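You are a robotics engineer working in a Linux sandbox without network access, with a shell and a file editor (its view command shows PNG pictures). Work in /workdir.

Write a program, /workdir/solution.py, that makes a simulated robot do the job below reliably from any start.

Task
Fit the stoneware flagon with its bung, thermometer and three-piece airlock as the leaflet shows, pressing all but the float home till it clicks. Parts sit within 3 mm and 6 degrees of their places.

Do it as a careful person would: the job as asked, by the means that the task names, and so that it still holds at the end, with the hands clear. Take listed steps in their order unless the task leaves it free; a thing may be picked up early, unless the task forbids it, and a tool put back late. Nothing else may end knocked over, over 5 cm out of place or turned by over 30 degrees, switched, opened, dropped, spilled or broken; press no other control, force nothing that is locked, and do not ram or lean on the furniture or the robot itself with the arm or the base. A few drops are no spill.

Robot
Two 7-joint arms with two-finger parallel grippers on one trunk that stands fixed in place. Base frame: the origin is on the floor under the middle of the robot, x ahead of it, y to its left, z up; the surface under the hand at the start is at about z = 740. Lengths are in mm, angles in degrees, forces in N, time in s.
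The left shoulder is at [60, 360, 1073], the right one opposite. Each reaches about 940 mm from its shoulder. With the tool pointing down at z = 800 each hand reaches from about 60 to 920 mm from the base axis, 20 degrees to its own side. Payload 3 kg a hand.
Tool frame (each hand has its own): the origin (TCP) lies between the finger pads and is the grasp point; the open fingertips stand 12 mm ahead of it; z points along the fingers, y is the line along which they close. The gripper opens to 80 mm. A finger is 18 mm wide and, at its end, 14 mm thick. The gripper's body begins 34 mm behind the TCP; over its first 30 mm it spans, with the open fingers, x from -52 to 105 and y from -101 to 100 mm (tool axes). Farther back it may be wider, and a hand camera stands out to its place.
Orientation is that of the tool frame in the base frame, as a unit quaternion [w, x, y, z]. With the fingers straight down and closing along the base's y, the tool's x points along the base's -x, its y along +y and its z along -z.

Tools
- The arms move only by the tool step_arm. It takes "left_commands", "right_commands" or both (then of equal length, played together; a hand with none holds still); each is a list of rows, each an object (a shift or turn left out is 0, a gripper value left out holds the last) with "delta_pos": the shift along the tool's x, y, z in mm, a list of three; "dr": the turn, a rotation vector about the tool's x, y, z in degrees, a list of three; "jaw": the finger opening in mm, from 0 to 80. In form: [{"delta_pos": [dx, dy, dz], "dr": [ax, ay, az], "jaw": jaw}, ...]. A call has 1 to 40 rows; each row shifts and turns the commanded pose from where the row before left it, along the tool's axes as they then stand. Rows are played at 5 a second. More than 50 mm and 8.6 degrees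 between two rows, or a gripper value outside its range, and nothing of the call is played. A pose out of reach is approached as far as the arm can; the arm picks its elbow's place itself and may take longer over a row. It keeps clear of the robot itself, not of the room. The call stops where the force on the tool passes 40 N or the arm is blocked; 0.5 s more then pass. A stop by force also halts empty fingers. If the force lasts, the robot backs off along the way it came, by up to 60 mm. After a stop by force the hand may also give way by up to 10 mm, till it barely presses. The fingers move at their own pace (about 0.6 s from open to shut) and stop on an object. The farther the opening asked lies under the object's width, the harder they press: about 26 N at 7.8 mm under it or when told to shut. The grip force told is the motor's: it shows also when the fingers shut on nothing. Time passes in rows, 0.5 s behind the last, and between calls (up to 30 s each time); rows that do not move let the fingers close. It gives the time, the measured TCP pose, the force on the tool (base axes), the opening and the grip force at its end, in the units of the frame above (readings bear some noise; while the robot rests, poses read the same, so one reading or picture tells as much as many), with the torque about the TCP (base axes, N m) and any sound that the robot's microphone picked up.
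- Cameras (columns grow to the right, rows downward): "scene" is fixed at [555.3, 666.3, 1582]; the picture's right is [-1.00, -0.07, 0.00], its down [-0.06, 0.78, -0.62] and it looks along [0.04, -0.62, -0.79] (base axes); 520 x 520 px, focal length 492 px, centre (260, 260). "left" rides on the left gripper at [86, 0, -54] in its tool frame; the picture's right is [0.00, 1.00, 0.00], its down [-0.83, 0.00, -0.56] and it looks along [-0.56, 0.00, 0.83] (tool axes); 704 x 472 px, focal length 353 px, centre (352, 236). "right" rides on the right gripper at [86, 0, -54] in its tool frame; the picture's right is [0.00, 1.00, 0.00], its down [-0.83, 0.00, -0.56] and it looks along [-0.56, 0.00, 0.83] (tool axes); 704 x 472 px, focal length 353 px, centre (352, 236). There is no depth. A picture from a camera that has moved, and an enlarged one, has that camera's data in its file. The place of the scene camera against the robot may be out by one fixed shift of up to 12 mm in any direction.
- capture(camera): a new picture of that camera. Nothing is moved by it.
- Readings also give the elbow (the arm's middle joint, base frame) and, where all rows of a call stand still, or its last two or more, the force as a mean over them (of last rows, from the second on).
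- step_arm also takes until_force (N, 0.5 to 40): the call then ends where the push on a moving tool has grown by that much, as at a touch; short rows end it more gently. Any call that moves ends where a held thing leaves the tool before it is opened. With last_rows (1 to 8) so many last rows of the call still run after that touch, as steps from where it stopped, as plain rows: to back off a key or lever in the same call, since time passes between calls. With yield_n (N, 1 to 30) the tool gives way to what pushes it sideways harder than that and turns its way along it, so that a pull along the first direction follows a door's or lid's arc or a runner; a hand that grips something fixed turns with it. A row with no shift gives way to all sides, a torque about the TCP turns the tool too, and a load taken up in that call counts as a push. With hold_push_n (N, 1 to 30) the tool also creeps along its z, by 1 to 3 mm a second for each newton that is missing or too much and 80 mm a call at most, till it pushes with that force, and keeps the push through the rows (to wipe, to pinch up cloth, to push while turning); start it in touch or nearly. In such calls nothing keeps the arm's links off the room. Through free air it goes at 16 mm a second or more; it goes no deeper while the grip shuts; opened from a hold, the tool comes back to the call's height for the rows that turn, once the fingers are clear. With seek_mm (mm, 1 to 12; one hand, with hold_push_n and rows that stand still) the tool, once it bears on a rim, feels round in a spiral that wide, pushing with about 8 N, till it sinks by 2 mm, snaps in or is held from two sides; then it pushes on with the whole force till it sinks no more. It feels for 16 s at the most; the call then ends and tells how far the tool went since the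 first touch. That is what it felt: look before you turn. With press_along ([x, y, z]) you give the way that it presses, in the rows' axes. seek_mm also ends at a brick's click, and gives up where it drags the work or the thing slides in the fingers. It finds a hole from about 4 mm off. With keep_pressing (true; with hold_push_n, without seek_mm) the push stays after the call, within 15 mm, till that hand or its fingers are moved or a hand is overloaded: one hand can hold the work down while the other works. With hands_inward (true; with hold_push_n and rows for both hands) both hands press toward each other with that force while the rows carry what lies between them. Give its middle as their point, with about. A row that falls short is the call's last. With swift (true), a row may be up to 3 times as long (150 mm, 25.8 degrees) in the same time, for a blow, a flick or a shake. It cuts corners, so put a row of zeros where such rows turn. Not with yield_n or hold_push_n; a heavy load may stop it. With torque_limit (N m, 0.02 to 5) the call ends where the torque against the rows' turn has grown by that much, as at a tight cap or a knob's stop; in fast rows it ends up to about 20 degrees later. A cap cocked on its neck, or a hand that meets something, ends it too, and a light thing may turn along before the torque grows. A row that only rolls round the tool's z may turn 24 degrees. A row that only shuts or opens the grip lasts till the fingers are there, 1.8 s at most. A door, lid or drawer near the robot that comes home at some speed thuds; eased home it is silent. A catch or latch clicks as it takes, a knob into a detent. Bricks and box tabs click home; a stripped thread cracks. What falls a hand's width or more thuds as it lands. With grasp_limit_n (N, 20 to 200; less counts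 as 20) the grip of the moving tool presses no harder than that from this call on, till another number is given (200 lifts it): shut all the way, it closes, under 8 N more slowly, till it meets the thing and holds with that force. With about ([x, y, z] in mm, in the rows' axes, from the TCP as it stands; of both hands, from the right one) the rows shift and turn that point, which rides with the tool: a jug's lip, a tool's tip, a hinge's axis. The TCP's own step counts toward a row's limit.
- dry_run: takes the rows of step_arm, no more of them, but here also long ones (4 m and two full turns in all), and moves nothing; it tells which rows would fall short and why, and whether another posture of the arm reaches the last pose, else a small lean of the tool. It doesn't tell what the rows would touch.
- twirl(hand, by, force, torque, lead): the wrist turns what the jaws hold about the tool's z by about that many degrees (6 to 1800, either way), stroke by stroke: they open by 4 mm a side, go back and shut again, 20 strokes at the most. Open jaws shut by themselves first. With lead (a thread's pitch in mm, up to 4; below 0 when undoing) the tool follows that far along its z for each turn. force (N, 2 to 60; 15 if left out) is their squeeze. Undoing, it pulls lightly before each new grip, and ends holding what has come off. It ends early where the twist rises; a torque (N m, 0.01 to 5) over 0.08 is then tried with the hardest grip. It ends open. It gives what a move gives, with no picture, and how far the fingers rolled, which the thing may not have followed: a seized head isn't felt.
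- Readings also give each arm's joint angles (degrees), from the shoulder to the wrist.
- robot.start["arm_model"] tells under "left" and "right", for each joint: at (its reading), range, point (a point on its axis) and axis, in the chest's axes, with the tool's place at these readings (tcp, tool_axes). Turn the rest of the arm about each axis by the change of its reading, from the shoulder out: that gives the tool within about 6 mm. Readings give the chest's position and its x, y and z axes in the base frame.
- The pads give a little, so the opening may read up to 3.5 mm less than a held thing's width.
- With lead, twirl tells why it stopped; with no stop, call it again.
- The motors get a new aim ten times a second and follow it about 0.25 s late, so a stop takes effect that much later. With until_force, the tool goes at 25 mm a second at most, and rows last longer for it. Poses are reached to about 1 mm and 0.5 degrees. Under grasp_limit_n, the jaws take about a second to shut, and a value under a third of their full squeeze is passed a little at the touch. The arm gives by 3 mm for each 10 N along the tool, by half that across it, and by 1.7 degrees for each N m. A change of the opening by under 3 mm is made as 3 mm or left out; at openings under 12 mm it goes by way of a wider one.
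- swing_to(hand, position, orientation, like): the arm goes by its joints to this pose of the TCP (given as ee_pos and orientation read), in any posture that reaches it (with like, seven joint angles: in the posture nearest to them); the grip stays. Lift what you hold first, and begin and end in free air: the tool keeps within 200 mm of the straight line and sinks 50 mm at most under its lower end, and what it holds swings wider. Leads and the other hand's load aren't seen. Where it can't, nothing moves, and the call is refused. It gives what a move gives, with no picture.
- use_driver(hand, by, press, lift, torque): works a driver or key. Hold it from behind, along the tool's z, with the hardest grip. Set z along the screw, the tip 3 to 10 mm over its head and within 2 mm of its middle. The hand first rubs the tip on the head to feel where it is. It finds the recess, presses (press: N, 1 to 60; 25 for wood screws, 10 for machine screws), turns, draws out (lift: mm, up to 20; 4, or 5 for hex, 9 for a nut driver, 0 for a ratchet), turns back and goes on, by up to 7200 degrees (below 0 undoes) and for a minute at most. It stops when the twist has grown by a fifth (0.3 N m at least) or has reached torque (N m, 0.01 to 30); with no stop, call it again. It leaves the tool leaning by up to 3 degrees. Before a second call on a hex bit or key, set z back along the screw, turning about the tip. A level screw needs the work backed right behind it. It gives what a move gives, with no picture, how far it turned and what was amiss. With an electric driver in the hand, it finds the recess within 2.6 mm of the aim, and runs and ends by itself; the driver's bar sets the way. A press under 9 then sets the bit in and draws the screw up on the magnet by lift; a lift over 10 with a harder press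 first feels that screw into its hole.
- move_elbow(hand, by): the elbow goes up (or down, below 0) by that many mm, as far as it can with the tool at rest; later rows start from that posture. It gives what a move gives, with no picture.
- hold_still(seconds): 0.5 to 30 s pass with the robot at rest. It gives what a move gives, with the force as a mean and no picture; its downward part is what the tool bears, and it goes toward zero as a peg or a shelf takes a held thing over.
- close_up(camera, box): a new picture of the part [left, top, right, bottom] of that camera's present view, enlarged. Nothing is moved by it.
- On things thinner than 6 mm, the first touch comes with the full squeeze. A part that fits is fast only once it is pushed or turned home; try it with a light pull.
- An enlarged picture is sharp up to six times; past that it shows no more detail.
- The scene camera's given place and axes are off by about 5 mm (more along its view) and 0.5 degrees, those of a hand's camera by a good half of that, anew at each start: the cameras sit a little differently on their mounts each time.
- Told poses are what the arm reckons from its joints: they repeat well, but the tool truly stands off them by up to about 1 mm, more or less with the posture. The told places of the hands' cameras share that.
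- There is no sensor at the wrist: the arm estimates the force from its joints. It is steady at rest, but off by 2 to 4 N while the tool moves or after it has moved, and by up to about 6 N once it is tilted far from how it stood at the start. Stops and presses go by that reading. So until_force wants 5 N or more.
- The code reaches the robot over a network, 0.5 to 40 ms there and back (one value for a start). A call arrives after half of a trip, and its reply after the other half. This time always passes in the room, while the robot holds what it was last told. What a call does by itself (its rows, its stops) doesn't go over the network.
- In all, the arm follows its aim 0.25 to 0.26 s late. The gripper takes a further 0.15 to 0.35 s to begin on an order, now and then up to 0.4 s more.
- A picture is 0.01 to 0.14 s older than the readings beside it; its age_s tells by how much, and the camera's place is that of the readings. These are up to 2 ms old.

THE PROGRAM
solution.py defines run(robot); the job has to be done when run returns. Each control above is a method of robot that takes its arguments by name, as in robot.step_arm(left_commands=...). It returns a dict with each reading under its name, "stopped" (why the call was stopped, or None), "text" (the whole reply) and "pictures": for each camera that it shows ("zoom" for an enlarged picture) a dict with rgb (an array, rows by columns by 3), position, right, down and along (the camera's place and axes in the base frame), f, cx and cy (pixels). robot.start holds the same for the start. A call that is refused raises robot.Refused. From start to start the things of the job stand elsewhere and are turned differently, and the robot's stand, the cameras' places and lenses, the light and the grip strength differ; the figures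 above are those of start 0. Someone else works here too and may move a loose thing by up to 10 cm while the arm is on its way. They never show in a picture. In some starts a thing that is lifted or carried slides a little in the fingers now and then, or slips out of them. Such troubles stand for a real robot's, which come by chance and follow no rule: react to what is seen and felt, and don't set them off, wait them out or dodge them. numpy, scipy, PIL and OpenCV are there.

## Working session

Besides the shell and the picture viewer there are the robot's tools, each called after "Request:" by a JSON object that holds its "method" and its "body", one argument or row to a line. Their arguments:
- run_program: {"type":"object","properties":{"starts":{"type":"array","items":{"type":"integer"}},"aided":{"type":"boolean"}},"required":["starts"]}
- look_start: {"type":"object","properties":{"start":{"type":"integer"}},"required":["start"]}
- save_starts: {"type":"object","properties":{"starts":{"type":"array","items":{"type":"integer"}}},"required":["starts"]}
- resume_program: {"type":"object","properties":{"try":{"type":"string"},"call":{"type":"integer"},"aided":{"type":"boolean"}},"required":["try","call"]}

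Start 0 reads:
clock: 0.0
left_ee_pos: [471.9, 207.7, 1117.8]
left_orientation: [0.0, -0.001, 1.0, 0.0]
left_contact_force: [0.0, 0.0, 0.0]
left_moment: [0.0, 0.0, 0.0]
left_grip_width: 80.1
left_grip_force: 0.0
left_joint angles: [11.7, -20.9, 7.8, 133.5, 3.0, 67.2, 17.8]
left_elbow: [22.0, 355.9, 1397.0]
right_ee_pos: [628.3, -254.9, 1119.5]
right_orientation: [0.0, 0.0, 1.0, 0.0]
right_contact_force: [0.0, 0.0, 0.0]
right_moment: [0.0, 0.0, 0.0]
right_grip_width: 80.1
right_grip_force: 0.1
right_joint angles: [5.9, 3.4, 4.7, 107.1, -0.3, 69.5, 10.7]
right_elbow: [159.9, -343.0, 1384.0]
chest position: [-0.1, -0.1, 1073.0]
chest axes: [[1.0, 0.0004, 0.0], [-0.0004, 1.0, 0.0], [0.0, 0.0, 1.0]]
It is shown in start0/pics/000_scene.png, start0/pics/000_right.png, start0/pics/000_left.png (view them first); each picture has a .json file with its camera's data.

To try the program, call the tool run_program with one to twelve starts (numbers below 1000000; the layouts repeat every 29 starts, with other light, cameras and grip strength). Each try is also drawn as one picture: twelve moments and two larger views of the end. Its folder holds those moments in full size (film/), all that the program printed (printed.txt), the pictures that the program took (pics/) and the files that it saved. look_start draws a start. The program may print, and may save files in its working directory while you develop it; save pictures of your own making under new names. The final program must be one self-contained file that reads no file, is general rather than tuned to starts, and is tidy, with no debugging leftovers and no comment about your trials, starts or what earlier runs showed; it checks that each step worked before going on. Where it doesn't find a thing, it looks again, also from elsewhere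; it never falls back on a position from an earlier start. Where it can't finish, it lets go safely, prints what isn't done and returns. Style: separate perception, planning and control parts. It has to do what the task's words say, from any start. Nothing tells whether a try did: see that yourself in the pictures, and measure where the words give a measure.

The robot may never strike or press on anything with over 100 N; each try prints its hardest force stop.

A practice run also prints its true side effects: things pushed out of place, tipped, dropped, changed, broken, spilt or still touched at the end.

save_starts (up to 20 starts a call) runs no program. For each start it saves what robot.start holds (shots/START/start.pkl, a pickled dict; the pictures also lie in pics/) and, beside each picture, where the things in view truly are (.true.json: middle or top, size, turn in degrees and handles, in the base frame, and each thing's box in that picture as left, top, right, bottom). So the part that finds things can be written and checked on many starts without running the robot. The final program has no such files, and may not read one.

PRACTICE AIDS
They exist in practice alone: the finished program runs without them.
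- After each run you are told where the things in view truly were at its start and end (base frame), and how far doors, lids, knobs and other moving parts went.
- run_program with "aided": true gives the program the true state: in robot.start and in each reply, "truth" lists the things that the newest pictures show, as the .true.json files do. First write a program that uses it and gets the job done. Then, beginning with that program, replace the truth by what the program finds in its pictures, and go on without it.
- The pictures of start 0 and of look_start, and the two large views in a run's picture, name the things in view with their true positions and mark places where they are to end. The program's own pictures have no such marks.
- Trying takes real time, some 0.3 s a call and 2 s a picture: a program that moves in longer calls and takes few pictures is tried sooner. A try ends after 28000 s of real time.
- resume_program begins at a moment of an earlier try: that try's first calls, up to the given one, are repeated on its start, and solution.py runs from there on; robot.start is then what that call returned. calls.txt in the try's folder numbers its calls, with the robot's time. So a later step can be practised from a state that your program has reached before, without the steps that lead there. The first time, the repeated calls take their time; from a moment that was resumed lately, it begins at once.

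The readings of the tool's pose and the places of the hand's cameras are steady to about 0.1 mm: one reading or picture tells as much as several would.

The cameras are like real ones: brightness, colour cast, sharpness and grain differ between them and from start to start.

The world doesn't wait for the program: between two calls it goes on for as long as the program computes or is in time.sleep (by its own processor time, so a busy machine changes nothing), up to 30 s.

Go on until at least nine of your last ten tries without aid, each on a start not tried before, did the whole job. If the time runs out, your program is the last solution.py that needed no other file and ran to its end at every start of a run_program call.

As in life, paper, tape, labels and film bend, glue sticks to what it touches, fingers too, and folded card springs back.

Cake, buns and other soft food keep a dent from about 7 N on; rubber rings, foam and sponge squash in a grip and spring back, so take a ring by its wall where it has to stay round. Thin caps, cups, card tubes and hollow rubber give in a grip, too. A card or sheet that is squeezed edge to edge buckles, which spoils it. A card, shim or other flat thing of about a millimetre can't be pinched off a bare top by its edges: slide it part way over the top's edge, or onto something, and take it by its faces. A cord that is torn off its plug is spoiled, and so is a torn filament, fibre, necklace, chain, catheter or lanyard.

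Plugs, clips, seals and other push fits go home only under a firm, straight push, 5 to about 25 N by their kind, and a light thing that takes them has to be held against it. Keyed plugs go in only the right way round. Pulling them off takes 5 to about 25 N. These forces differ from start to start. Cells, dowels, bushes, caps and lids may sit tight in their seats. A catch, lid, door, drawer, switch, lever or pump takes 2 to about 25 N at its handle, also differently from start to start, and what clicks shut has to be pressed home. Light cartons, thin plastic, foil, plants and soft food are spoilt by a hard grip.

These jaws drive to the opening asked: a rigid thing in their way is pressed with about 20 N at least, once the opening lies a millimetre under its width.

```bash
cd /workdir; ls -laR . | head -50; cat start0/pics/*.json; nproc; free -g
```

```text
.:
total 16
drwxr-xr-x  4 agent agent 4096 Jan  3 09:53 .
drwxr-xr-x 22 root  root  4096 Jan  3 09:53 ..
drwxr-xr-x  2 agent agent 4096 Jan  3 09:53 pics
drwxr-xr-x  3 agent agent 4096 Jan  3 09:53 start0

./pics:
total 8
drwxr-xr-x 2 agent agent 4096 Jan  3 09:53 .
drwxr-xr-x 4 agent agent 4096 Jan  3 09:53 ..

./start0:
total 12
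drwxr-xr-x 3 agent agent 4096 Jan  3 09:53 .
drwxr-xr-x 4 agent agent 4096 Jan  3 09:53 ..
drwxr-xr-x 2 agent agent 4096 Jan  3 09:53 pics

./start0/pics:
total 1212
drwxr-xr-x 2 agent agent   4096 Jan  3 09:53 .
drwxr-xr-x 3 agent agent   4096 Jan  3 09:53 ..
-rw-r--r-- 1 agent agent    193 Jan  1  1970 000_left.json
-rw-r--r-- 1 agent agent 395829 Jan  1  1970 000_left.png
-rw-r--r-- 1 agent agent    192 Jan  1  1970 000_right.json
-rw-r--r-- 1 agent agent 498493 Jan  1  1970 000_right.png
-rw-r--r-- 1 agent agent    197 Jan  1  1970 000_scene.json
-rw-r--r-- 1 agent agent 323551 Jan  1  1970 000_scene.png
{"position": [384.7, 207.8, 1171.9], "right": [-0.0022, 1.0, 0.0017], "down": [0.8268, 0.0009, 0.5626], "along": [0.5626, 0.0026, -0.8268], "f": 353.0, "cx": 352.0, "cy": 236.0, "age_s": 0.027}{"position": [540.9, -254.1, 1173.4], "right": [-0.0015, 1.0, 0.0012], "down": [0.8265, 0.0005, 0.563], "along": [0.563, 0.0017, -0.8265], "f": 353.0, "cx": 352.0, "cy": 236.0, "age_s": 0.047}{"position": [555.3, 666.3, 1582.0], "right": [-0.9974, -0.0718, 0.0], "down": [-0.0565, 0.7844, -0.6177], "along": [0.0444, -0.6161, -0.7865], "f": 491.8, "cx": 260.0, "cy": 260.0, "age_s": 0.099}2
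               total        used        free      shared  buff/cache   available
Mem:               3           0           3           0           0           3
Swap:              0           0           0
```

View /workdir/start0/pics/000_scene.png

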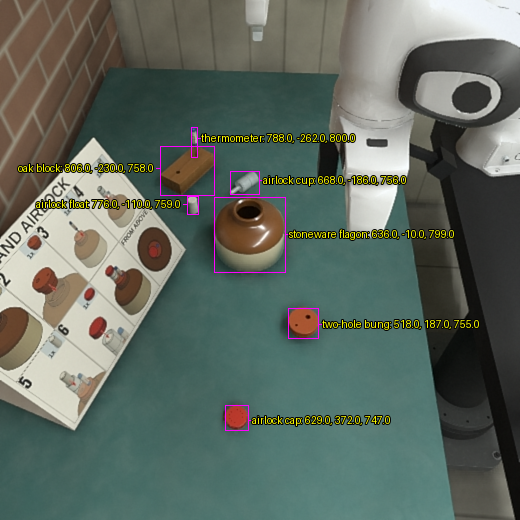

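View /workdir/start0/pics/000_right.png

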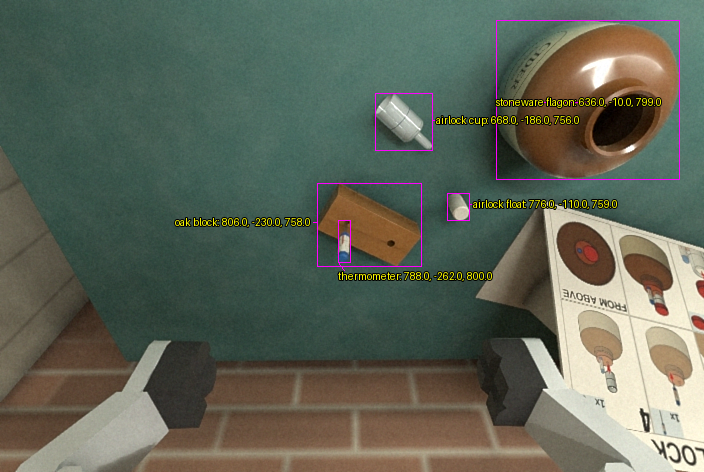

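View /workdir/start0/pics/000_left.png

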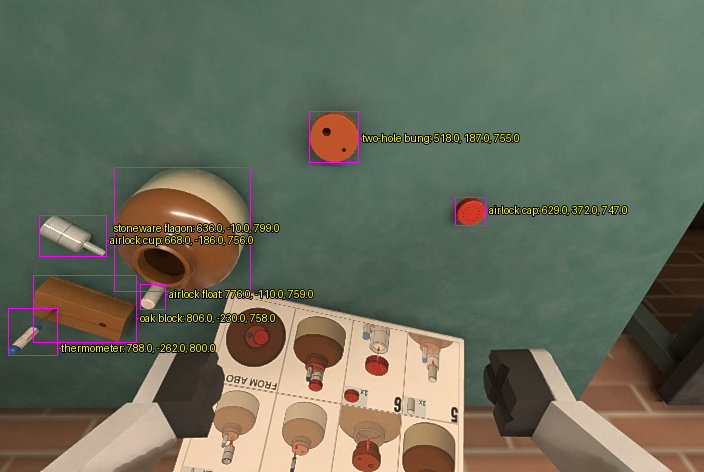

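Request:
{"method": "save_starts", "body": {
  "starts": [0,1,2,3,4,5,6,7,8,9,10,11,12,13,14,15,16,17,18,19]
}}

```text
shots/0: start.pkl, pics/000_scene.true.json, pics/000_right.true.json, pics/000_left.true.json
shots/1: start.pkl, pics/000_scene.true.json, pics/000_right.true.json, pics/000_left.true.json
shots/2: start.pkl, pics/000_scene.true.json, pics/000_right.true.json, pics/000_left.true.json
shots/3: start.pkl, pics/000_scene.true.json, pics/000_right.true.json, pics/000_left.true.json
shots/4: start.pkl, pics/000_scene.true.json, pics/000_right.true.json, pics/000_left.true.json
shots/5: start.pkl, pics/000_scene.true.json, pics/000_right.true.json, pics/000_left.true.json
shots/6: start.pkl, pics/000_scene.true.json, pics/000_right.true.json, pics/000_left.true.json
shots/7: start.pkl, pics/000_scene.true.json, pics/000_right.true.json, pics/000_left.true.json
shots/8: start.pkl, pics/000_scene.true.json, pics/000_right.true.json, pics/000_left.true.json
shots/9: start.pkl, pics/000_scene.true.json, pics/000_right.true.json, pics/000_left.true.json
shots/10: start.pkl, pics/000_scene.true.json, pics/000_right.true.json, pics/000_left.true.json
shots/11: start.pkl, pics/000_scene.true.json, pics/000_right.true.json, pics/000_left.true.json
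shots/12: start.pkl, pics/000_scene.true.json, pics/000_right.true.json, pics/000_left.true.json
shots/13: start.pkl, pics/000_scene.true.json, pics/000_right.true.json, pics/000_left.true.json
shots/14: start.pkl, pics/000_scene.true.json, pics/000_right.true.json, pics/000_left.true.json
shots/15: start.pkl, pics/000_scene.true.json, pics/000_right.true.json, pics/000_left.true.json
shots/16: start.pkl, pics/000_scene.true.json, pics/000_right.true.json, pics/000_left.true.json
shots/17: start.pkl, pics/000_scene.true.json, pics/000_right.true.json, pics/000_left.true.json
shots/18: start.pkl, pics/000_scene.true.json, pics/000_right.true.json, pics/000_left.true.json
shots/19: start.pkl, pics/000_scene.true.json, pics/000_right.true.json, pics/000_left.true.json
```

```bash
cd /workdir; ls shots/0 shots/0/pics; cat shots/0/pics/*scene*true.json; python3 -c "
import pickle
s=pickle.load(open('shots/0/start.pkl','rb'))
for k,v in s.items():
    if k!='pictures': print(k,':',v)
print({k:list(v.keys()) for k,v in s['pictures'].items()})
"; python3 --version; pip list 2>/dev/null
```

```text
shots/0:
pics
start.pkl

shots/0/pics:
000_left.json
000_left.png
000_left.true.json
000_right.json
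000_right.png
000_right.true.json
000_scene.json
000_scene.png
000_scene.true.json
{"time_s": 0.0, "things": [{"name": "stoneware flagon", "centre": [636.0, -10.0, 799.0], "size": [148.0, 148.0, 118.0], "yaw": -31.0, "tilt": 0, "foot_top_z": [740.0, 858.0], "box": [214, 197, 285, 272]}, {"name": "airlock float", "centre": [776.0, -110.0, 759.0], "size": [21.0, 21.0, 38.0], "yaw": -88.0, "tilt": 0, "foot_top_z": [740.0, 778.0], "box": [187, 196, 198, 214]}, {"name": "two-hole bung", "centre": [518.0, 187.0, 755.0], "size": [57.0, 57.0, 30.0], "yaw": 42.0, "tilt": 0, "foot_top_z": [740.0, 770.0], "box": [288, 308, 318, 338]}, {"name": "thermometer", "centre": [788.0, -262.0, 800.0], "size": [12.0, 12.0, 113.0], "yaw": -120.0, "tilt": 2, "foot_top_z": [744.0, 857.0], "box": [191, 127, 197, 157]}, {"name": "airlock cup", "centre": [668.0, -186.0, 756.0], "size": [32.0, 32.0, 78.0], "yaw": 139.0, "tilt": 90, "foot_top_z": [737.0, 776.0], "box": [230, 171, 259, 194]}, {"name": "airlock cap", "centre": [629.0, 372.0, 747.0], "size": [38.0, 38.0, 13.0], "yaw": 54.0, "tilt": 0, "foot_top_z": [740.0, 753.0], "box": [225, 405, 248, 430]}, {"name": "oak block", "centre": [806.0, -230.0, 758.0], "size": [130.0, 60.0, 36.0], "yaw": -120.0, "tilt": 0, "foot_top_z": [740.0, 776.0], "box": [160, 146, 214, 195]}]}stopped : None
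text : clock: 0.0
left_ee_pos: [471.9, 207.7, 1117.8]
left_orientation: [0.0, -0.001, 1.0, 0.0]
left_contact_force: [0.0, 0.0, 0.0]
left_moment: [0.0, 0.0, 0.0]
left_grip_width: 80.1
left_grip_force: 0.0
left_joint angles: [11.7, -20.9, 7.8, 133.5, 3.0, 67.2, 17.8]
left_elbow: [22.0, 355.9, 1397.0]
right_ee_pos: [628.3, -254.9, 1119.5]
right_orientation: [0.0, 0.0, 1.0, 0.0]
right_contact_force: [0.0, 0.0, 0.0]
right_moment: [0.0, 0.0, 0.0]
right_grip_width: 80.1
right_grip_force: 0.1
right_joint angles: [5.9, 3.4, 4.7, 107.1, -0.3, 69.5, 10.7]
right_elbow: [159.9, -343.0, 1384.0]
chest position: [-0.1, -0.1, 1073.0]
chest axes: [[1.0, 0.0004, 0.0], [-0.0004, 1.0, 0.0], [0.0, 0.0, 1.0]]
clock : 0.0
left_ee_pos : [471.9, 207.7, 1117.8]
left_orientation : [0.0, -0.001, 1.0, 0.0]
left_contact_force : [0.0, 0.0, 0.0]
left_moment : [0.0, 0.0, 0.0]
left_grip_width : 80.1
left_grip_force : 0.0
left_joint angles : [11.7, -20.9, 7.8, 133.5, 3.0, 67.2, 17.8]
left_elbow : [22.0, 355.9, 1397.0]
right_ee_pos : [628.3, -254.9, 1119.5]
right_orientation : [0.0, 0.0, 1.0, 0.0]
right_contact_force : [0.0, 0.0, 0.0]
right_moment : [0.0, 0.0, 0.0]
right_grip_width : 80.1
right_grip_force : 0.1
right_joint angles : [5.9, 3.4, 4.7, 107.1, -0.3, 69.5, 10.7]
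right_elbow : [159.9, -343.0, 1384.0]
chest position : [-0.1, -0.1, 1073.0]
chest axes : [[1.0, 0.0004, 0.0], [-0.0004, 1.0, 0.0], [0.0, 0.0, 1.0]]
arm_model : {'left': {'at': [11.66, -20.88, 7.78, 133.5, 3.0, 67.25, 17.8], 'range': [[-164.0, 164.0], [-99.0, 99.0], [-164.0, 164.0], [6.0, 174.0], [-164.0, 164.0], [-33.0, 179.0], [-209.0, 119.0]], 'point': [[60.0, 360.0, 0.0], [60.0, 360.0, 0.0], [-50.3, 382.8, 295.2], [22.2, 356.4, 324.4], [388.5, 234.5, 251.8], [388.5, 234.5, 251.8], [472.2, 207.7, 144.7]], 'axis': [[0.0, 0.0, -1.0], [0.202, 0.9794, 0.0], [0.3491, -0.072, -0.9343], [0.324, 0.9448, 0.0482], [-0.8781, 0.2813, 0.387], [0.3051, 0.9523, 0.0], [0.0002, -0.0001, 1.0]], 'slides': [False, False, False, False, False, False, False], 'tcp': [472.2, 207.7, 44.7], 'tool_axes': [[-1.0, -0.0006, 0.0002], [-0.0006, 1.0, 0.0001], [-0.0002, 0.0001, -1.0]]}, 'right': {'at': [5.85, 3.42, 4.73, 107.07, -0.33, 69.52, 10.69], 'range': [[-164.0, 164.0], [-99.0, 99.0], [-164.0, 164.0], [6.0, 174.0], [-164.0, 164.0], [-33.0, 179.0], [-209.0, 119.0]], 'point': [[60.0, -360.0, 0.0], [60.0, -360.0, 0.0], [78.7, -358.1, 315.4], [159.7, -342.9, 310.5], [541.6, -271.3, 253.5], [541.6, -271.3, 253.5], [628.1, -255.0, 146.5]], 'axis': [[0.0, 0.0, 1.0], [-0.102, 0.9948, 0.0], [0.0593, 0.0061, 0.9982], [-0.1836, 0.983, 0.0049], [0.9206, 0.1737, -0.3499], [-0.1855, 0.9826, -0.0004], [0.0001, -0.0004, -1.0]], 'slides': [False, False, False, False, False, False, False], 'tcp': [628.1, -255.1, 46.5], 'tool_axes': [[-1.0, -0.0001, -0.0001], [-0.0001, 1.0, -0.0004], [0.0001, -0.0004, -1.0]]}}
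{'scene': ['position', 'right', 'down', 'along', 'f', 'cx', 'cy', 'age_s', 'rgb'], 'right': ['position', 'right', 'down', 'along', 'f', 'cx', 'cy', 'age_s', 'rgb'], 'left': ['position', 'right', 'down', 'along', 'f', 'cx', 'cy', 'age_s', 'rgb']}
Python 3.13.15
```

```bash
cd /workdir; python3 -c "
import json,pickle,glob
for i in range(20):
    s=pickle.load(open(f'shots/{i}/start.pkl','rb'))
    th={}
    for c in ['scene','left','right']:
        for t in json.load(open(f'shots/{i}/pics/000_{c}.true.json'))['things']:
            th.setdefault(t['name'],(t,[]))[1].append(c[0])
    p=s['pictures']['scene']
    print(i,'L',s['left_ee_pos'],'R',s['right_ee_pos'],'cam',p['position'],p['along'],p['f'],s['pictures']['left']['f'],s['pictures']['right']['f'], p['rgb'].shape)
    for n in sorted(th):
        t,c=th[n]
        print('   ',n,t['centre'],t['size'],t['yaw'],t['tilt'],t['foot_top_z'],''.join(c), {k:v for k,v in t.items() if k not in ('name','centre','size','yaw','tilt','foot_top_z','box')})
"; python3 -c "
import cv2,numpy,scipy,PIL; print(cv2.__version__,numpy.__version__,scipy.__version__,PIL.__version__)"
```

```text
0 L [471.9, 207.7, 1117.8] R [628.3, -254.9, 1119.5] cam [ 555.3  666.3 1582. ] [ 0.0444 -0.6161 -0.7865] 491.8 353.0 353.0 (520, 520, 3)
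    airlock cap [629.0, 372.0, 747.0] [38.0, 38.0, 13.0] 54.0 0 [740.0, 753.0] slr {}
    airlock cup [668.0, -186.0, 756.0] [32.0, 32.0, 78.0] 139.0 90 [737.0, 776.0] slr {}
    airlock float [776.0, -110.0, 759.0] [21.0, 21.0, 38.0] -88.0 0 [740.0, 778.0] slr {}
    oak block [806.0, -230.0, 758.0] [130.0, 60.0, 36.0] -120.0 0 [740.0, 776.0] slr {}
    stoneware flagon [636.0, -10.0, 799.0] [148.0, 148.0, 118.0] -31.0 0 [740.0, 858.0] slr {}
    thermometer [788.0, -262.0, 800.0] [12.0, 12.0, 113.0] -120.0 2 [744.0, 857.0] slr {}
    two-hole bung [518.0, 187.0, 755.0] [57.0, 57.0, 30.0] 42.0 0 [740.0, 770.0] slr {}
1 L [551.0, 263.7, 1085.2] R [529.5, -280.4, 1118.7] cam [  55.5 1275.  1822.4] [ 0.3364 -0.7542 -0.564 ] 714.3 353.0 353.0 (520, 520, 3)
    airlock cap [556.0, 22.0, 747.0] [38.0, 38.0, 13.0] -113.0 0 [740.0, 753.0] slr {}
    airlock cup [522.0, -120.0, 756.0] [32.0, 32.0, 78.0] -17.0 90 [737.0, 776.0] slr {}
    airlock float [390.0, 30.0, 759.0] [21.0, 21.0, 38.0] -40.0 0 [740.0, 778.0] slr {}
    oak block [747.0, -322.0, 758.0] [130.0, 60.0, 36.0] -104.0 0 [740.0, 776.0] slr {}
    stoneware flagon [701.0, -81.0, 799.0] [148.0, 148.0, 118.0] 74.0 0 [740.0, 858.0] slr {}
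    thermometer [739.0, -358.0, 800.0] [12.0, 12.0, 113.0] -104.0 2 [744.0, 857.0] slr {}
    two-hole bung [701.0, 174.0, 755.0] [57.0, 57.0, 30.0] 178.0 0 [740.0, 770.0] slr {}
2 L [489.8, 249.6, 1028.8] R [502.8, -116.4, 1020.4] cam [ -45.3  988.5 1677.4] [ 0.5197 -0.5678 -0.6383] 714.3 353.0 353.0 (520, 520, 3)
    airlock cap [565.0, 418.0, 747.0] [38.0, 38.0, 13.0] 9.0 0 [740.0, 753.0] slr {}
    airlock cup [746.0, -91.0, 756.0] [32.0, 32.0, 78.0] -38.0 90 [737.0, 776.0] slr {}
    airlock float [679.0, 246.0, 759.0] [21.0, 21.0, 38.0] -51.0 0 [740.0, 778.0] slr {}
    oak block [617.0, -79.0, 758.0] [130.0, 60.0, 36.0] -77.0 0 [740.0, 776.0] slr {}
    stoneware flagon [604.0, 107.0, 799.0] [148.0, 148.0, 118.0] -111.0 0 [740.0, 858.0] slr {}
    thermometer [626.0, -115.0, 800.0] [12.0, 12.0, 113.0] -77.0 2 [744.0, 857.0] slr {}
    two-hole bung [641.0, 317.0, 755.0] [57.0, 57.0, 30.0] 18.0 0 [740.0, 770.0] slr {}
3 L [578.1, 228.8, 1045.6] R [542.4, -306.2, 1086.2] cam [ 432.1  665.8 1464.3] [ 0.1504 -0.7024 -0.6957] 469.6 353.0 353.0 (520, 520, 3)
    airlock cap [566.0, 250.0, 747.0] [38.0, 38.0, 13.0] 115.0 0 [740.0, 753.0] slr {}
    airlock cup [546.0, -260.0, 756.0] [32.0, 32.0, 78.0] 20.0 90 [737.0, 776.0] slr {}
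    airlock float [787.0, 136.0, 759.0] [21.0, 21.0, 38.0] 161.0 0 [740.0, 778.0] slr {}
    leaflet [941.0, 123.0, 873.0] [420.0, 193.0, 265.0] -87.0 0 [740.0, 1005.0] slr {}
    oak block [660.0, -182.0, 758.0] [130.0, 60.0, 36.0] -73.0 0 [740.0, 776.0] slr {}
    stoneware flagon [498.0, 5.0, 799.0] [148.0, 148.0, 118.0] -89.0 0 [740.0, 858.0] slr {}
    thermometer [671.0, -217.0, 800.0] [12.0, 12.0, 113.0] -73.0 2 [744.0, 857.0] slr {}
    two-hole bung [691.0, 85.0, 755.0] [57.0, 57.0, 30.0] 112.0 0 [740.0, 770.0] slr {}
4 L [553.8, 224.3, 1113.6] R [463.7, -227.8, 1112.7] cam [ 303.8  821.4 1481.8] [ 0.2926 -0.7275 -0.6206] 452.0 353.0 353.0 (520, 520, 3)
    airlock cap [805.0, -36.0, 747.0] [38.0, 38.0, 13.0] -94.0 0 [740.0, 753.0] slr {}
    airlock cup [725.0, -188.0, 756.0] [32.0, 32.0, 78.0] 171.0 90 [737.0, 776.0] slr {}
    airlock float [628.0, 233.0, 759.0] [21.0, 21.0, 38.0] 16.0 0 [740.0, 778.0] slr {}
    oak block [618.0, -254.0, 758.0] [130.0, 60.0, 36.0] -116.0 0 [740.0, 776.0] slr {}
    stoneware flagon [467.0, 16.0, 799.0] [148.0, 148.0, 118.0] 89.0 0 [740.0, 858.0] slr {}
    thermometer [602.0, -287.0, 800.0] [12.0, 12.0, 113.0] -116.0 2 [744.0, 857.0] slr {}
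    two-hole bung [707.0, 84.0, 755.0] [57.0, 57.0, 30.0] -81.0 0 [740.0, 770.0] slr {}
5 L [478.7, 257.3, 1076.8] R [609.7, -284.9, 1090.7] cam [ 555.8  706.4 1451.5] [ 0.1335 -0.7424 -0.6566] 600.8 353.0 353.0 (520, 520, 3)
    airlock cap [535.0, 237.0, 747.0] [38.0, 38.0, 13.0] 131.0 0 [740.0, 753.0] slr {}
    airlock cup [811.0, -200.0, 756.0] [32.0, 32.0, 78.0] 39.0 90 [737.0, 776.0] slr {}
    airlock float [760.0, 105.0, 759.0] [21.0, 21.0, 38.0] 6.0 0 [740.0, 778.0] slr {}
    oak block [566.0, -167.0, 758.0] [130.0, 60.0, 36.0] -66.0 0 [740.0, 776.0] slr {}
    stoneware flagon [646.0, 18.0, 799.0] [148.0, 148.0, 118.0] -8.0 0 [740.0, 858.0] slr {}
    thermometer [581.0, -201.0, 800.0] [12.0, 12.0, 113.0] -66.0 2 [744.0, 857.0] slr {}
    two-hole bung [664.0, 259.0, 755.0] [57.0, 57.0, 30.0] 62.0 0 [740.0, 770.0] slr {}
6 L [577.1, 371.1, 1031.8] R [482.0, -50.5, 1019.6] cam [  43.8 1265.5 1903.5] [ 0.3406 -0.702  -0.6255] 714.3 353.0 353.0 (520, 520, 3)
    airlock cap [691.0, -147.0, 747.0] [38.0, 38.0, 13.0] -159.0 0 [740.0, 753.0] slr {}
    airlock cup [560.0, -68.0, 756.0] [32.0, 32.0, 78.0] -106.0 90 [737.0, 776.0] slr {}
    airlock float [660.0, -37.0, 759.0] [21.0, 21.0, 38.0] 81.0 0 [740.0, 778.0] slr {}
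    leaflet [913.0, 250.0, 873.0] [420.0, 193.0, 265.0] -89.0 0 [740.0, 1005.0] slr {}
    oak block [661.0, -260.0, 758.0] [130.0, 60.0, 36.0] -111.0 0 [740.0, 776.0] slr {}
    stoneware flagon [567.0, 176.0, 799.0] [148.0, 148.0, 118.0] 150.0 0 [740.0, 858.0] slr {}
    thermometer [649.0, -295.0, 800.0] [12.0, 12.0, 113.0] -111.0 2 [744.0, 857.0] slr {}
    two-hole bung [747.0, 267.0, 755.0] [57.0, 57.0, 30.0] 58.0 0 [740.0, 770.0] slr {}
7 L [473.3, 222.0, 1084.3] R [506.4, -232.9, 1027.5] cam [ 423.8  424.4 1691.1] [ 0.3197 -0.4446 -0.8367] 554.5 353.0 353.0 (520, 520, 3)
    airlock cap [561.0, 231.0, 747.0] [38.0, 38.0, 13.0] 14.0 0 [740.0, 753.0] slr {}
    airlock cup [705.0, -467.0, 756.0] [32.0, 32.0, 78.0] -1.0 90 [737.0, 776.0] slr {}
    airlock float [691.0, -214.0, 759.0] [21.0, 21.0, 38.0] 172.0 0 [740.0, 778.0] slr {}
    oak block [769.0, -279.0, 758.0] [130.0, 60.0, 36.0] -103.0 0 [740.0, 776.0] slr {}
    stoneware flagon [719.0, 209.0, 799.0] [148.0, 148.0, 118.0] 7.0 0 [740.0, 858.0] slr {}
    thermometer [762.0, -315.0, 800.0] [12.0, 12.0, 113.0] -103.0 2 [744.0, 857.0] slr {}
    two-hole bung [502.0, 20.0, 755.0] [57.0, 57.0, 30.0] 83.0 0 [740.0, 770.0] slr {}
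8 L [516.3, 274.7, 1090.2] R [654.1, -179.2, 1105.8] cam [ 345.4   39.8 1738.2] [ 0.3401  0.0639 -0.9382] 662.8 353.0 353.0 (520, 520, 3)
    airlock cap [564.0, 211.0, 747.0] [38.0, 38.0, 13.0] 164.0 0 [740.0, 753.0] slr {}
    airlock cup [678.0, -130.0, 756.0] [32.0, 32.0, 78.0] -166.0 90 [739.0, 773.0] slr {}
    airlock float [621.0, 139.0, 759.0] [21.0, 21.0, 38.0] -120.0 0 [740.0, 778.0] slr {}
    oak block [751.0, -171.0, 758.0] [130.0, 60.0, 36.0] -62.0 0 [740.0, 776.0] slr {}
    stoneware flagon [730.0, 56.0, 799.0] [148.0, 148.0, 118.0] -180.0 0 [740.0, 858.0] slr {}
    thermometer [769.0, -204.0, 800.0] [12.0, 12.0, 113.0] -62.0 2 [744.0, 857.0] slr {}
    two-hole bung [709.0, 225.0, 755.0] [57.0, 57.0, 30.0] -86.0 0 [740.0, 770.0] slr {}
9 L [536.8, 321.2, 1023.8] R [600.1, -246.9, 1105.6] cam [ 232.2 -600.8 1394. ] [ 0.4286  0.7245 -0.5397] 558.3 353.0 353.0 (520, 520, 3)
    airlock cap [760.0, 169.0, 747.0] [38.0, 38.0, 13.0] 98.0 0 [740.0, 753.0] slr {}
    airlock cup [543.0, 32.0, 756.0] [32.0, 32.0, 78.0] 162.0 90 [737.0, 776.0] slr {}
    airlock float [543.0, 292.0, 759.0] [21.0, 21.0, 38.0] -31.0 0 [740.0, 778.0] slr {}
    leaflet [909.0, 315.0, 873.0] [420.0, 193.0, 265.0] -90.0 0 [740.0, 1005.0] slr {}
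    oak block [777.0, -208.0, 758.0] [130.0, 60.0, 36.0] -97.0 0 [740.0, 776.0] slr {}
    stoneware flagon [721.0, -22.0, 799.0] [148.0, 148.0, 118.0] 147.0 0 [740.0, 858.0] slr {}
    thermometer [773.0, -245.0, 800.0] [12.0, 12.0, 113.0] -97.0 2 [744.0, 857.0] slr {}
    two-hole bung [686.0, 190.0, 755.0] [57.0, 57.0, 30.0] -79.0 0 [740.0, 770.0] slr {}
10 L [660.8, 168.2, 1023.2] R [439.7, -327.3, 1111.1] cam [ 546.5 -739.  1528.9] [ 0.1477  0.6765 -0.7215] 578.5 353.0 353.0 (520, 520, 3)
    airlock cap [667.0, 249.0, 747.0] [38.0, 38.0, 13.0] 114.0 0 [740.0, 753.0] slr {}
    airlock cup [705.0, -407.0, 756.0] [32.0, 32.0, 78.0] 84.0 90 [737.0, 776.0] slr {}
    airlock float [804.0, -133.0, 759.0] [21.0, 21.0, 38.0] -80.0 0 [740.0, 778.0] slr {}
    leaflet [979.0, 241.0, 873.0] [420.0, 193.0, 265.0] -80.0 0 [740.0, 1005.0] slr {}
    stoneware flagon [695.0, -138.0, 799.0] [148.0, 148.0, 118.0] 92.0 0 [740.0, 858.0] slr {}
    thermometer [863.0, -282.0, 800.0] [12.0, 12.0, 113.0] -61.0 2 [744.0, 857.0] slr {}
    two-hole bung [655.0, -10.0, 755.0] [57.0, 57.0, 30.0] 16.0 0 [740.0, 770.0] slr {}
11 L [627.4, 293.2, 1122.3] R [602.3, -300.3, 1114.8] cam [ 392.6   11.3 1847.7] [ 0.2    -0.0112 -0.9797] 486.3 353.0 353.0 (520, 520, 3)
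    airlock cap [563.0, 66.0, 747.0] [38.0, 38.0, 13.0] 82.0 0 [740.0, 753.0] slr {}
    airlock cup [512.0, -116.0, 756.0] [32.0, 32.0, 78.0] 102.0 90 [737.0, 776.0] slr {}
    airlock float [742.0, 94.0, 759.0] [21.0, 21.0, 38.0] 57.0 0 [740.0, 778.0] slr {}
    leaflet [959.0, 254.0, 873.0] [420.0, 193.0, 265.0] -90.0 0 [740.0, 1005.0] slr {}
    oak block [755.0, -231.0, 758.0] [130.0, 60.0, 36.0] -98.0 0 [740.0, 776.0] slr {}
    stoneware flagon [724.0, -43.0, 799.0] [148.0, 148.0, 118.0] -142.0 0 [740.0, 858.0] slr {}
    thermometer [750.0, -267.0, 800.0] [12.0, 12.0, 113.0] -98.0 2 [744.0, 857.0] slr {}
    two-hole bung [633.0, 164.0, 755.0] [57.0, 57.0, 30.0] 6.0 0 [740.0, 770.0] slr {}
12 L [609.2, 280.8, 1057.1] R [494.2, -191.9, 1069.3] cam [ 261.5  697.1 1373.8] [ 0.4874 -0.6743 -0.5548] 561.6 353.0 353.0 (520, 520, 3)
    airlock cap [469.0, 91.0, 747.0] [38.0, 38.0, 13.0] -161.0 0 [740.0, 753.0] slr {}
    airlock cup [820.0, -219.0, 756.0] [32.0, 32.0, 78.0] -72.0 90 [737.0, 776.0] slr {}
    airlock float [558.0, 148.0, 759.0] [21.0, 21.0, 38.0] 31.0 0 [740.0, 778.0] slr {}
    leaflet [913.0, 245.0, 873.0] [420.0, 193.0, 265.0] -89.0 0 [740.0, 1005.0] slr {}
    oak block [686.0, -209.0, 758.0] [130.0, 60.0, 36.0] -54.0 0 [740.0, 776.0] slr {}
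    stoneware flagon [681.0, 75.0, 799.0] [148.0, 148.0, 118.0] 100.0 0 [740.0, 858.0] slr {}
    thermometer [709.0, -239.0, 800.0] [12.0, 12.0, 113.0] -54.0 2 [744.0, 857.0] slr {}
    two-hole bung [708.0, 282.0, 755.0] [57.0, 57.0, 30.0] 69.0 0 [740.0, 770.0] slr {}
13 L [520.8, 168.3, 1096.1] R [574.8, -246.0, 1072.7] cam [ 305.  1022.8 1784.2] [ 0.2071 -0.7014 -0.682 ] 660.8 353.0 353.0 (520, 520, 3)
    airlock cap [528.0, 229.0, 747.0] [38.0, 38.0, 13.0] 84.0 0 [740.0, 753.0] slr {}
    airlock cup [553.0, -288.0, 756.0] [32.0, 32.0, 78.0] 130.0 90 [737.0, 776.0] slr {}
    airlock float [619.0, -79.0, 759.0] [21.0, 21.0, 38.0] -99.0 0 [740.0, 778.0] slr {}
    oak block [717.0, -251.0, 758.0] [130.0, 60.0, 36.0] -80.0 0 [740.0, 776.0] slr {}
    stoneware flagon [685.0, 62.0, 799.0] [148.0, 148.0, 118.0] 58.0 0 [740.0, 858.0] slr {}
    thermometer [724.0, -287.0, 800.0] [12.0, 12.0, 113.0] -80.0 2 [744.0, 857.0] slr {}
    two-hole bung [442.0, 68.0, 755.0] [57.0, 57.0, 30.0] -71.0 0 [740.0, 770.0] slr {}
14 L [501.1, 264.0, 1055.4] R [629.9, -254.8, 1083.4] cam [  80.7  634.4 1463.8] [ 0.5728 -0.5729 -0.5863] 429.2 353.0 353.0 (520, 520, 3)
    airlock cap [783.0, 341.0, 747.0] [38.0, 38.0, 13.0] 32.0 0 [740.0, 753.0] slr {}
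    airlock cup [550.0, -207.0, 756.0] [32.0, 32.0, 78.0] -8.0 90 [737.0, 776.0] slr {}
    airlock float [707.0, 236.0, 759.0] [21.0, 21.0, 38.0] -171.0 0 [740.0, 778.0] slr {}
    oak block [762.0, -256.0, 758.0] [130.0, 60.0, 36.0] -104.0 0 [740.0, 776.0] slr {}
    stoneware flagon [730.0, 64.0, 799.0] [148.0, 148.0, 118.0] -128.0 0 [740.0, 858.0] slr {}
    thermometer [753.0, -292.0, 800.0] [12.0, 12.0, 113.0] -104.0 2 [744.0, 857.0] slr {}
    two-hole bung [575.0, 161.0, 755.0] [57.0, 57.0, 30.0] -171.0 0 [740.0, 770.0] slr {}
15 L [614.0, 334.2, 1119.9] R [498.3, -137.9, 1086.5] cam [ 185.7  881.7 1453.7] [ 0.4379 -0.6791 -0.5891] 471.1 353.0 353.0 (520, 520, 3)
    airlock cap [516.0, 421.0, 747.0] [38.0, 38.0, 13.0] 99.0 0 [740.0, 753.0] slr {}
    airlock cup [625.0, -145.0, 756.0] [32.0, 32.0, 78.0] -145.0 90 [737.0, 776.0] slr {}
    airlock float [570.0, 275.0, 759.0] [21.0, 21.0, 38.0] -30.0 0 [740.0, 778.0] slr {}
    leaflet [835.0, 442.0, 873.0] [420.0, 193.0, 265.0] -98.0 0 [740.0, 1005.0] slr {}
    oak block [724.0, -93.0, 758.0] [130.0, 60.0, 36.0] -95.0 0 [740.0, 776.0] slr {}
    stoneware flagon [739.0, 117.0, 799.0] [148.0, 148.0, 118.0] -10.0 0 [740.0, 858.0] slr {}
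    thermometer [722.0, -130.0, 800.0] [12.0, 12.0, 113.0] -95.0 2 [744.0, 857.0] slr {}
    two-hole bung [487.0, 89.0, 755.0] [57.0, 57.0, 30.0] -112.0 0 [740.0, 770.0] slr {}
16 L [503.1, 213.4, 1058.3] R [568.3, -188.8, 1026.8] cam [  12.3  942.9 1540.5] [ 0.4785 -0.7148 -0.51  ] 663.0 353.0 353.0 (520, 520, 3)
    airlock cap [743.0, 172.0, 747.0] [38.0, 38.0, 13.0] -45.0 0 [740.0, 753.0] slr {}
    airlock cup [689.0, 49.0, 756.0] [32.0, 32.0, 78.0] 110.0 90 [737.0, 776.0] slr {}
    airlock float [617.0, 64.0, 759.0] [21.0, 21.0, 38.0] -173.0 0 [740.0, 778.0] slr {}
    oak block [600.0, -360.0, 758.0] [130.0, 60.0, 36.0] -104.0 0 [740.0, 776.0] slr {}
    stoneware flagon [531.0, -69.0, 799.0] [148.0, 148.0, 118.0] 174.0 0 [740.0, 858.0] slr {}
    thermometer [592.0, -396.0, 800.0] [12.0, 12.0, 113.0] -104.0 2 [744.0, 857.0] slr {}
    two-hole bung [615.0, 135.0, 755.0] [57.0, 57.0, 30.0] -57.0 0 [740.0, 770.0] slr {}
17 L [465.5, 235.3, 1102.4] R [589.4, -315.1, 1085.3] cam [ 114.2 -647.6 1447.3] [ 0.4517  0.6768 -0.5813] 518.5 353.0 353.0 (520, 520, 3)
    airlock cap [451.0, 194.0, 747.0] [38.0, 38.0, 13.0] 138.0 0 [740.0, 753.0] slr {}
    airlock cup [505.0, -201.0, 756.0] [32.0, 32.0, 78.0] -35.0 90 [737.0, 776.0] slr {}
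    airlock float [710.0, -64.0, 759.0] [21.0, 21.0, 38.0] 129.0 0 [740.0, 778.0] slr {}
    oak block [695.0, -301.0, 758.0] [130.0, 60.0, 36.0] -63.0 0 [740.0, 776.0] slr {}
    stoneware flagon [468.0, 31.0, 799.0] [148.0, 148.0, 118.0] 32.0 0 [740.0, 858.0] slr {}
    thermometer [712.0, -334.0, 800.0] [12.0, 12.0, 113.0] -63.0 2 [744.0, 857.0] slr {}
    two-hole bung [677.0, 128.0, 755.0] [57.0, 57.0, 30.0] 133.0 0 [740.0, 770.0] slr {}
18 L [619.0, 242.9, 1103.3] R [618.4, -184.0, 1023.7] cam [  61.4 -571.9 1357.6] [ 0.6028  0.6031 -0.5224] 618.2 353.0 353.0 (520, 520, 3)
    airlock cap [560.0, 202.0, 747.0] [38.0, 38.0, 13.0] -4.0 0 [740.0, 753.0] slr {}
    airlock cup [588.0, -305.0, 756.0] [32.0, 32.0, 78.0] 165.0 90 [737.0, 776.0] slr {}
    airlock float [431.0, 134.0, 759.0] [21.0, 21.0, 38.0] 80.0 0 [740.0, 778.0] slr {}
    leaflet [914.0, 151.0, 873.0] [420.0, 193.0, 265.0] -88.0 0 [740.0, 1005.0] slr {}
    oak block [731.0, -248.0, 758.0] [130.0, 60.0, 36.0] -74.0 0 [740.0, 776.0] slr {}
    stoneware flagon [691.0, 69.0, 799.0] [148.0, 148.0, 118.0] -5.0 0 [740.0, 858.0] slr {}
    thermometer [742.0, -283.0, 800.0] [12.0, 12.0, 113.0] -74.0 2 [744.0, 857.0] slr {}
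    two-hole bung [687.0, 253.0, 755.0] [57.0, 57.0, 30.0] 89.0 0 [740.0, 770.0] slr {}
19 L [550.5, 169.3, 1067.1] R [509.4, -251.4, 1081.7] cam [ 554.8  734.  1440.9] [ 0.0934 -0.7732 -0.6273] 547.6 353.0 353.0 (520, 520, 3)
    airlock cap [506.0, 81.0, 747.0] [38.0, 38.0, 13.0] -134.0 0 [740.0, 753.0] slr {}
    airlock cup [571.0, -187.0, 756.0] [32.0, 32.0, 78.0] -122.0 90 [737.0, 776.0] slr {}
    airlock float [585.0, 190.0, 759.0] [21.0, 21.0, 38.0] 58.0 0 [740.0, 778.0] slr {}
    oak block [693.0, -210.0, 758.0] [130.0, 60.0, 36.0] -66.0 0 [740.0, 776.0] slr {}
    stoneware flagon [708.0, -23.0, 799.0] [148.0, 148.0, 118.0] -108.0 0 [740.0, 858.0] slr {}
    thermometer [709.0, -243.0, 800.0] [12.0, 12.0, 113.0] -66.0 2 [744.0, 857.0] slr {}
    two-hole bung [561.0, -73.0, 755.0] [57.0, 57.0, 30.0] 4.0 0 [740.0, 770.0] slr {}
4.12.0 2.3.5 1.16.1 12.3.0
```

```bash
cd /workdir; mkdir -p v; python3 -c "
import pickle,numpy as np,cv2
ims=[pickle.load(open(f'shots/{i}/start.pkl','rb'))['pictures']['scene']['rgb'] for i in range(20)]
for k in range(2):
    a=ims[k*10:k*10+10]+[np.zeros_like(ims[0])]*2
    cv2.imwrite(f'v/scenes{k}.png',np.vstack([np.hstack(a[r*4:r*4+4]) for r in range(3)])[:,:,::-1])
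"
```

```text
(no output)
```

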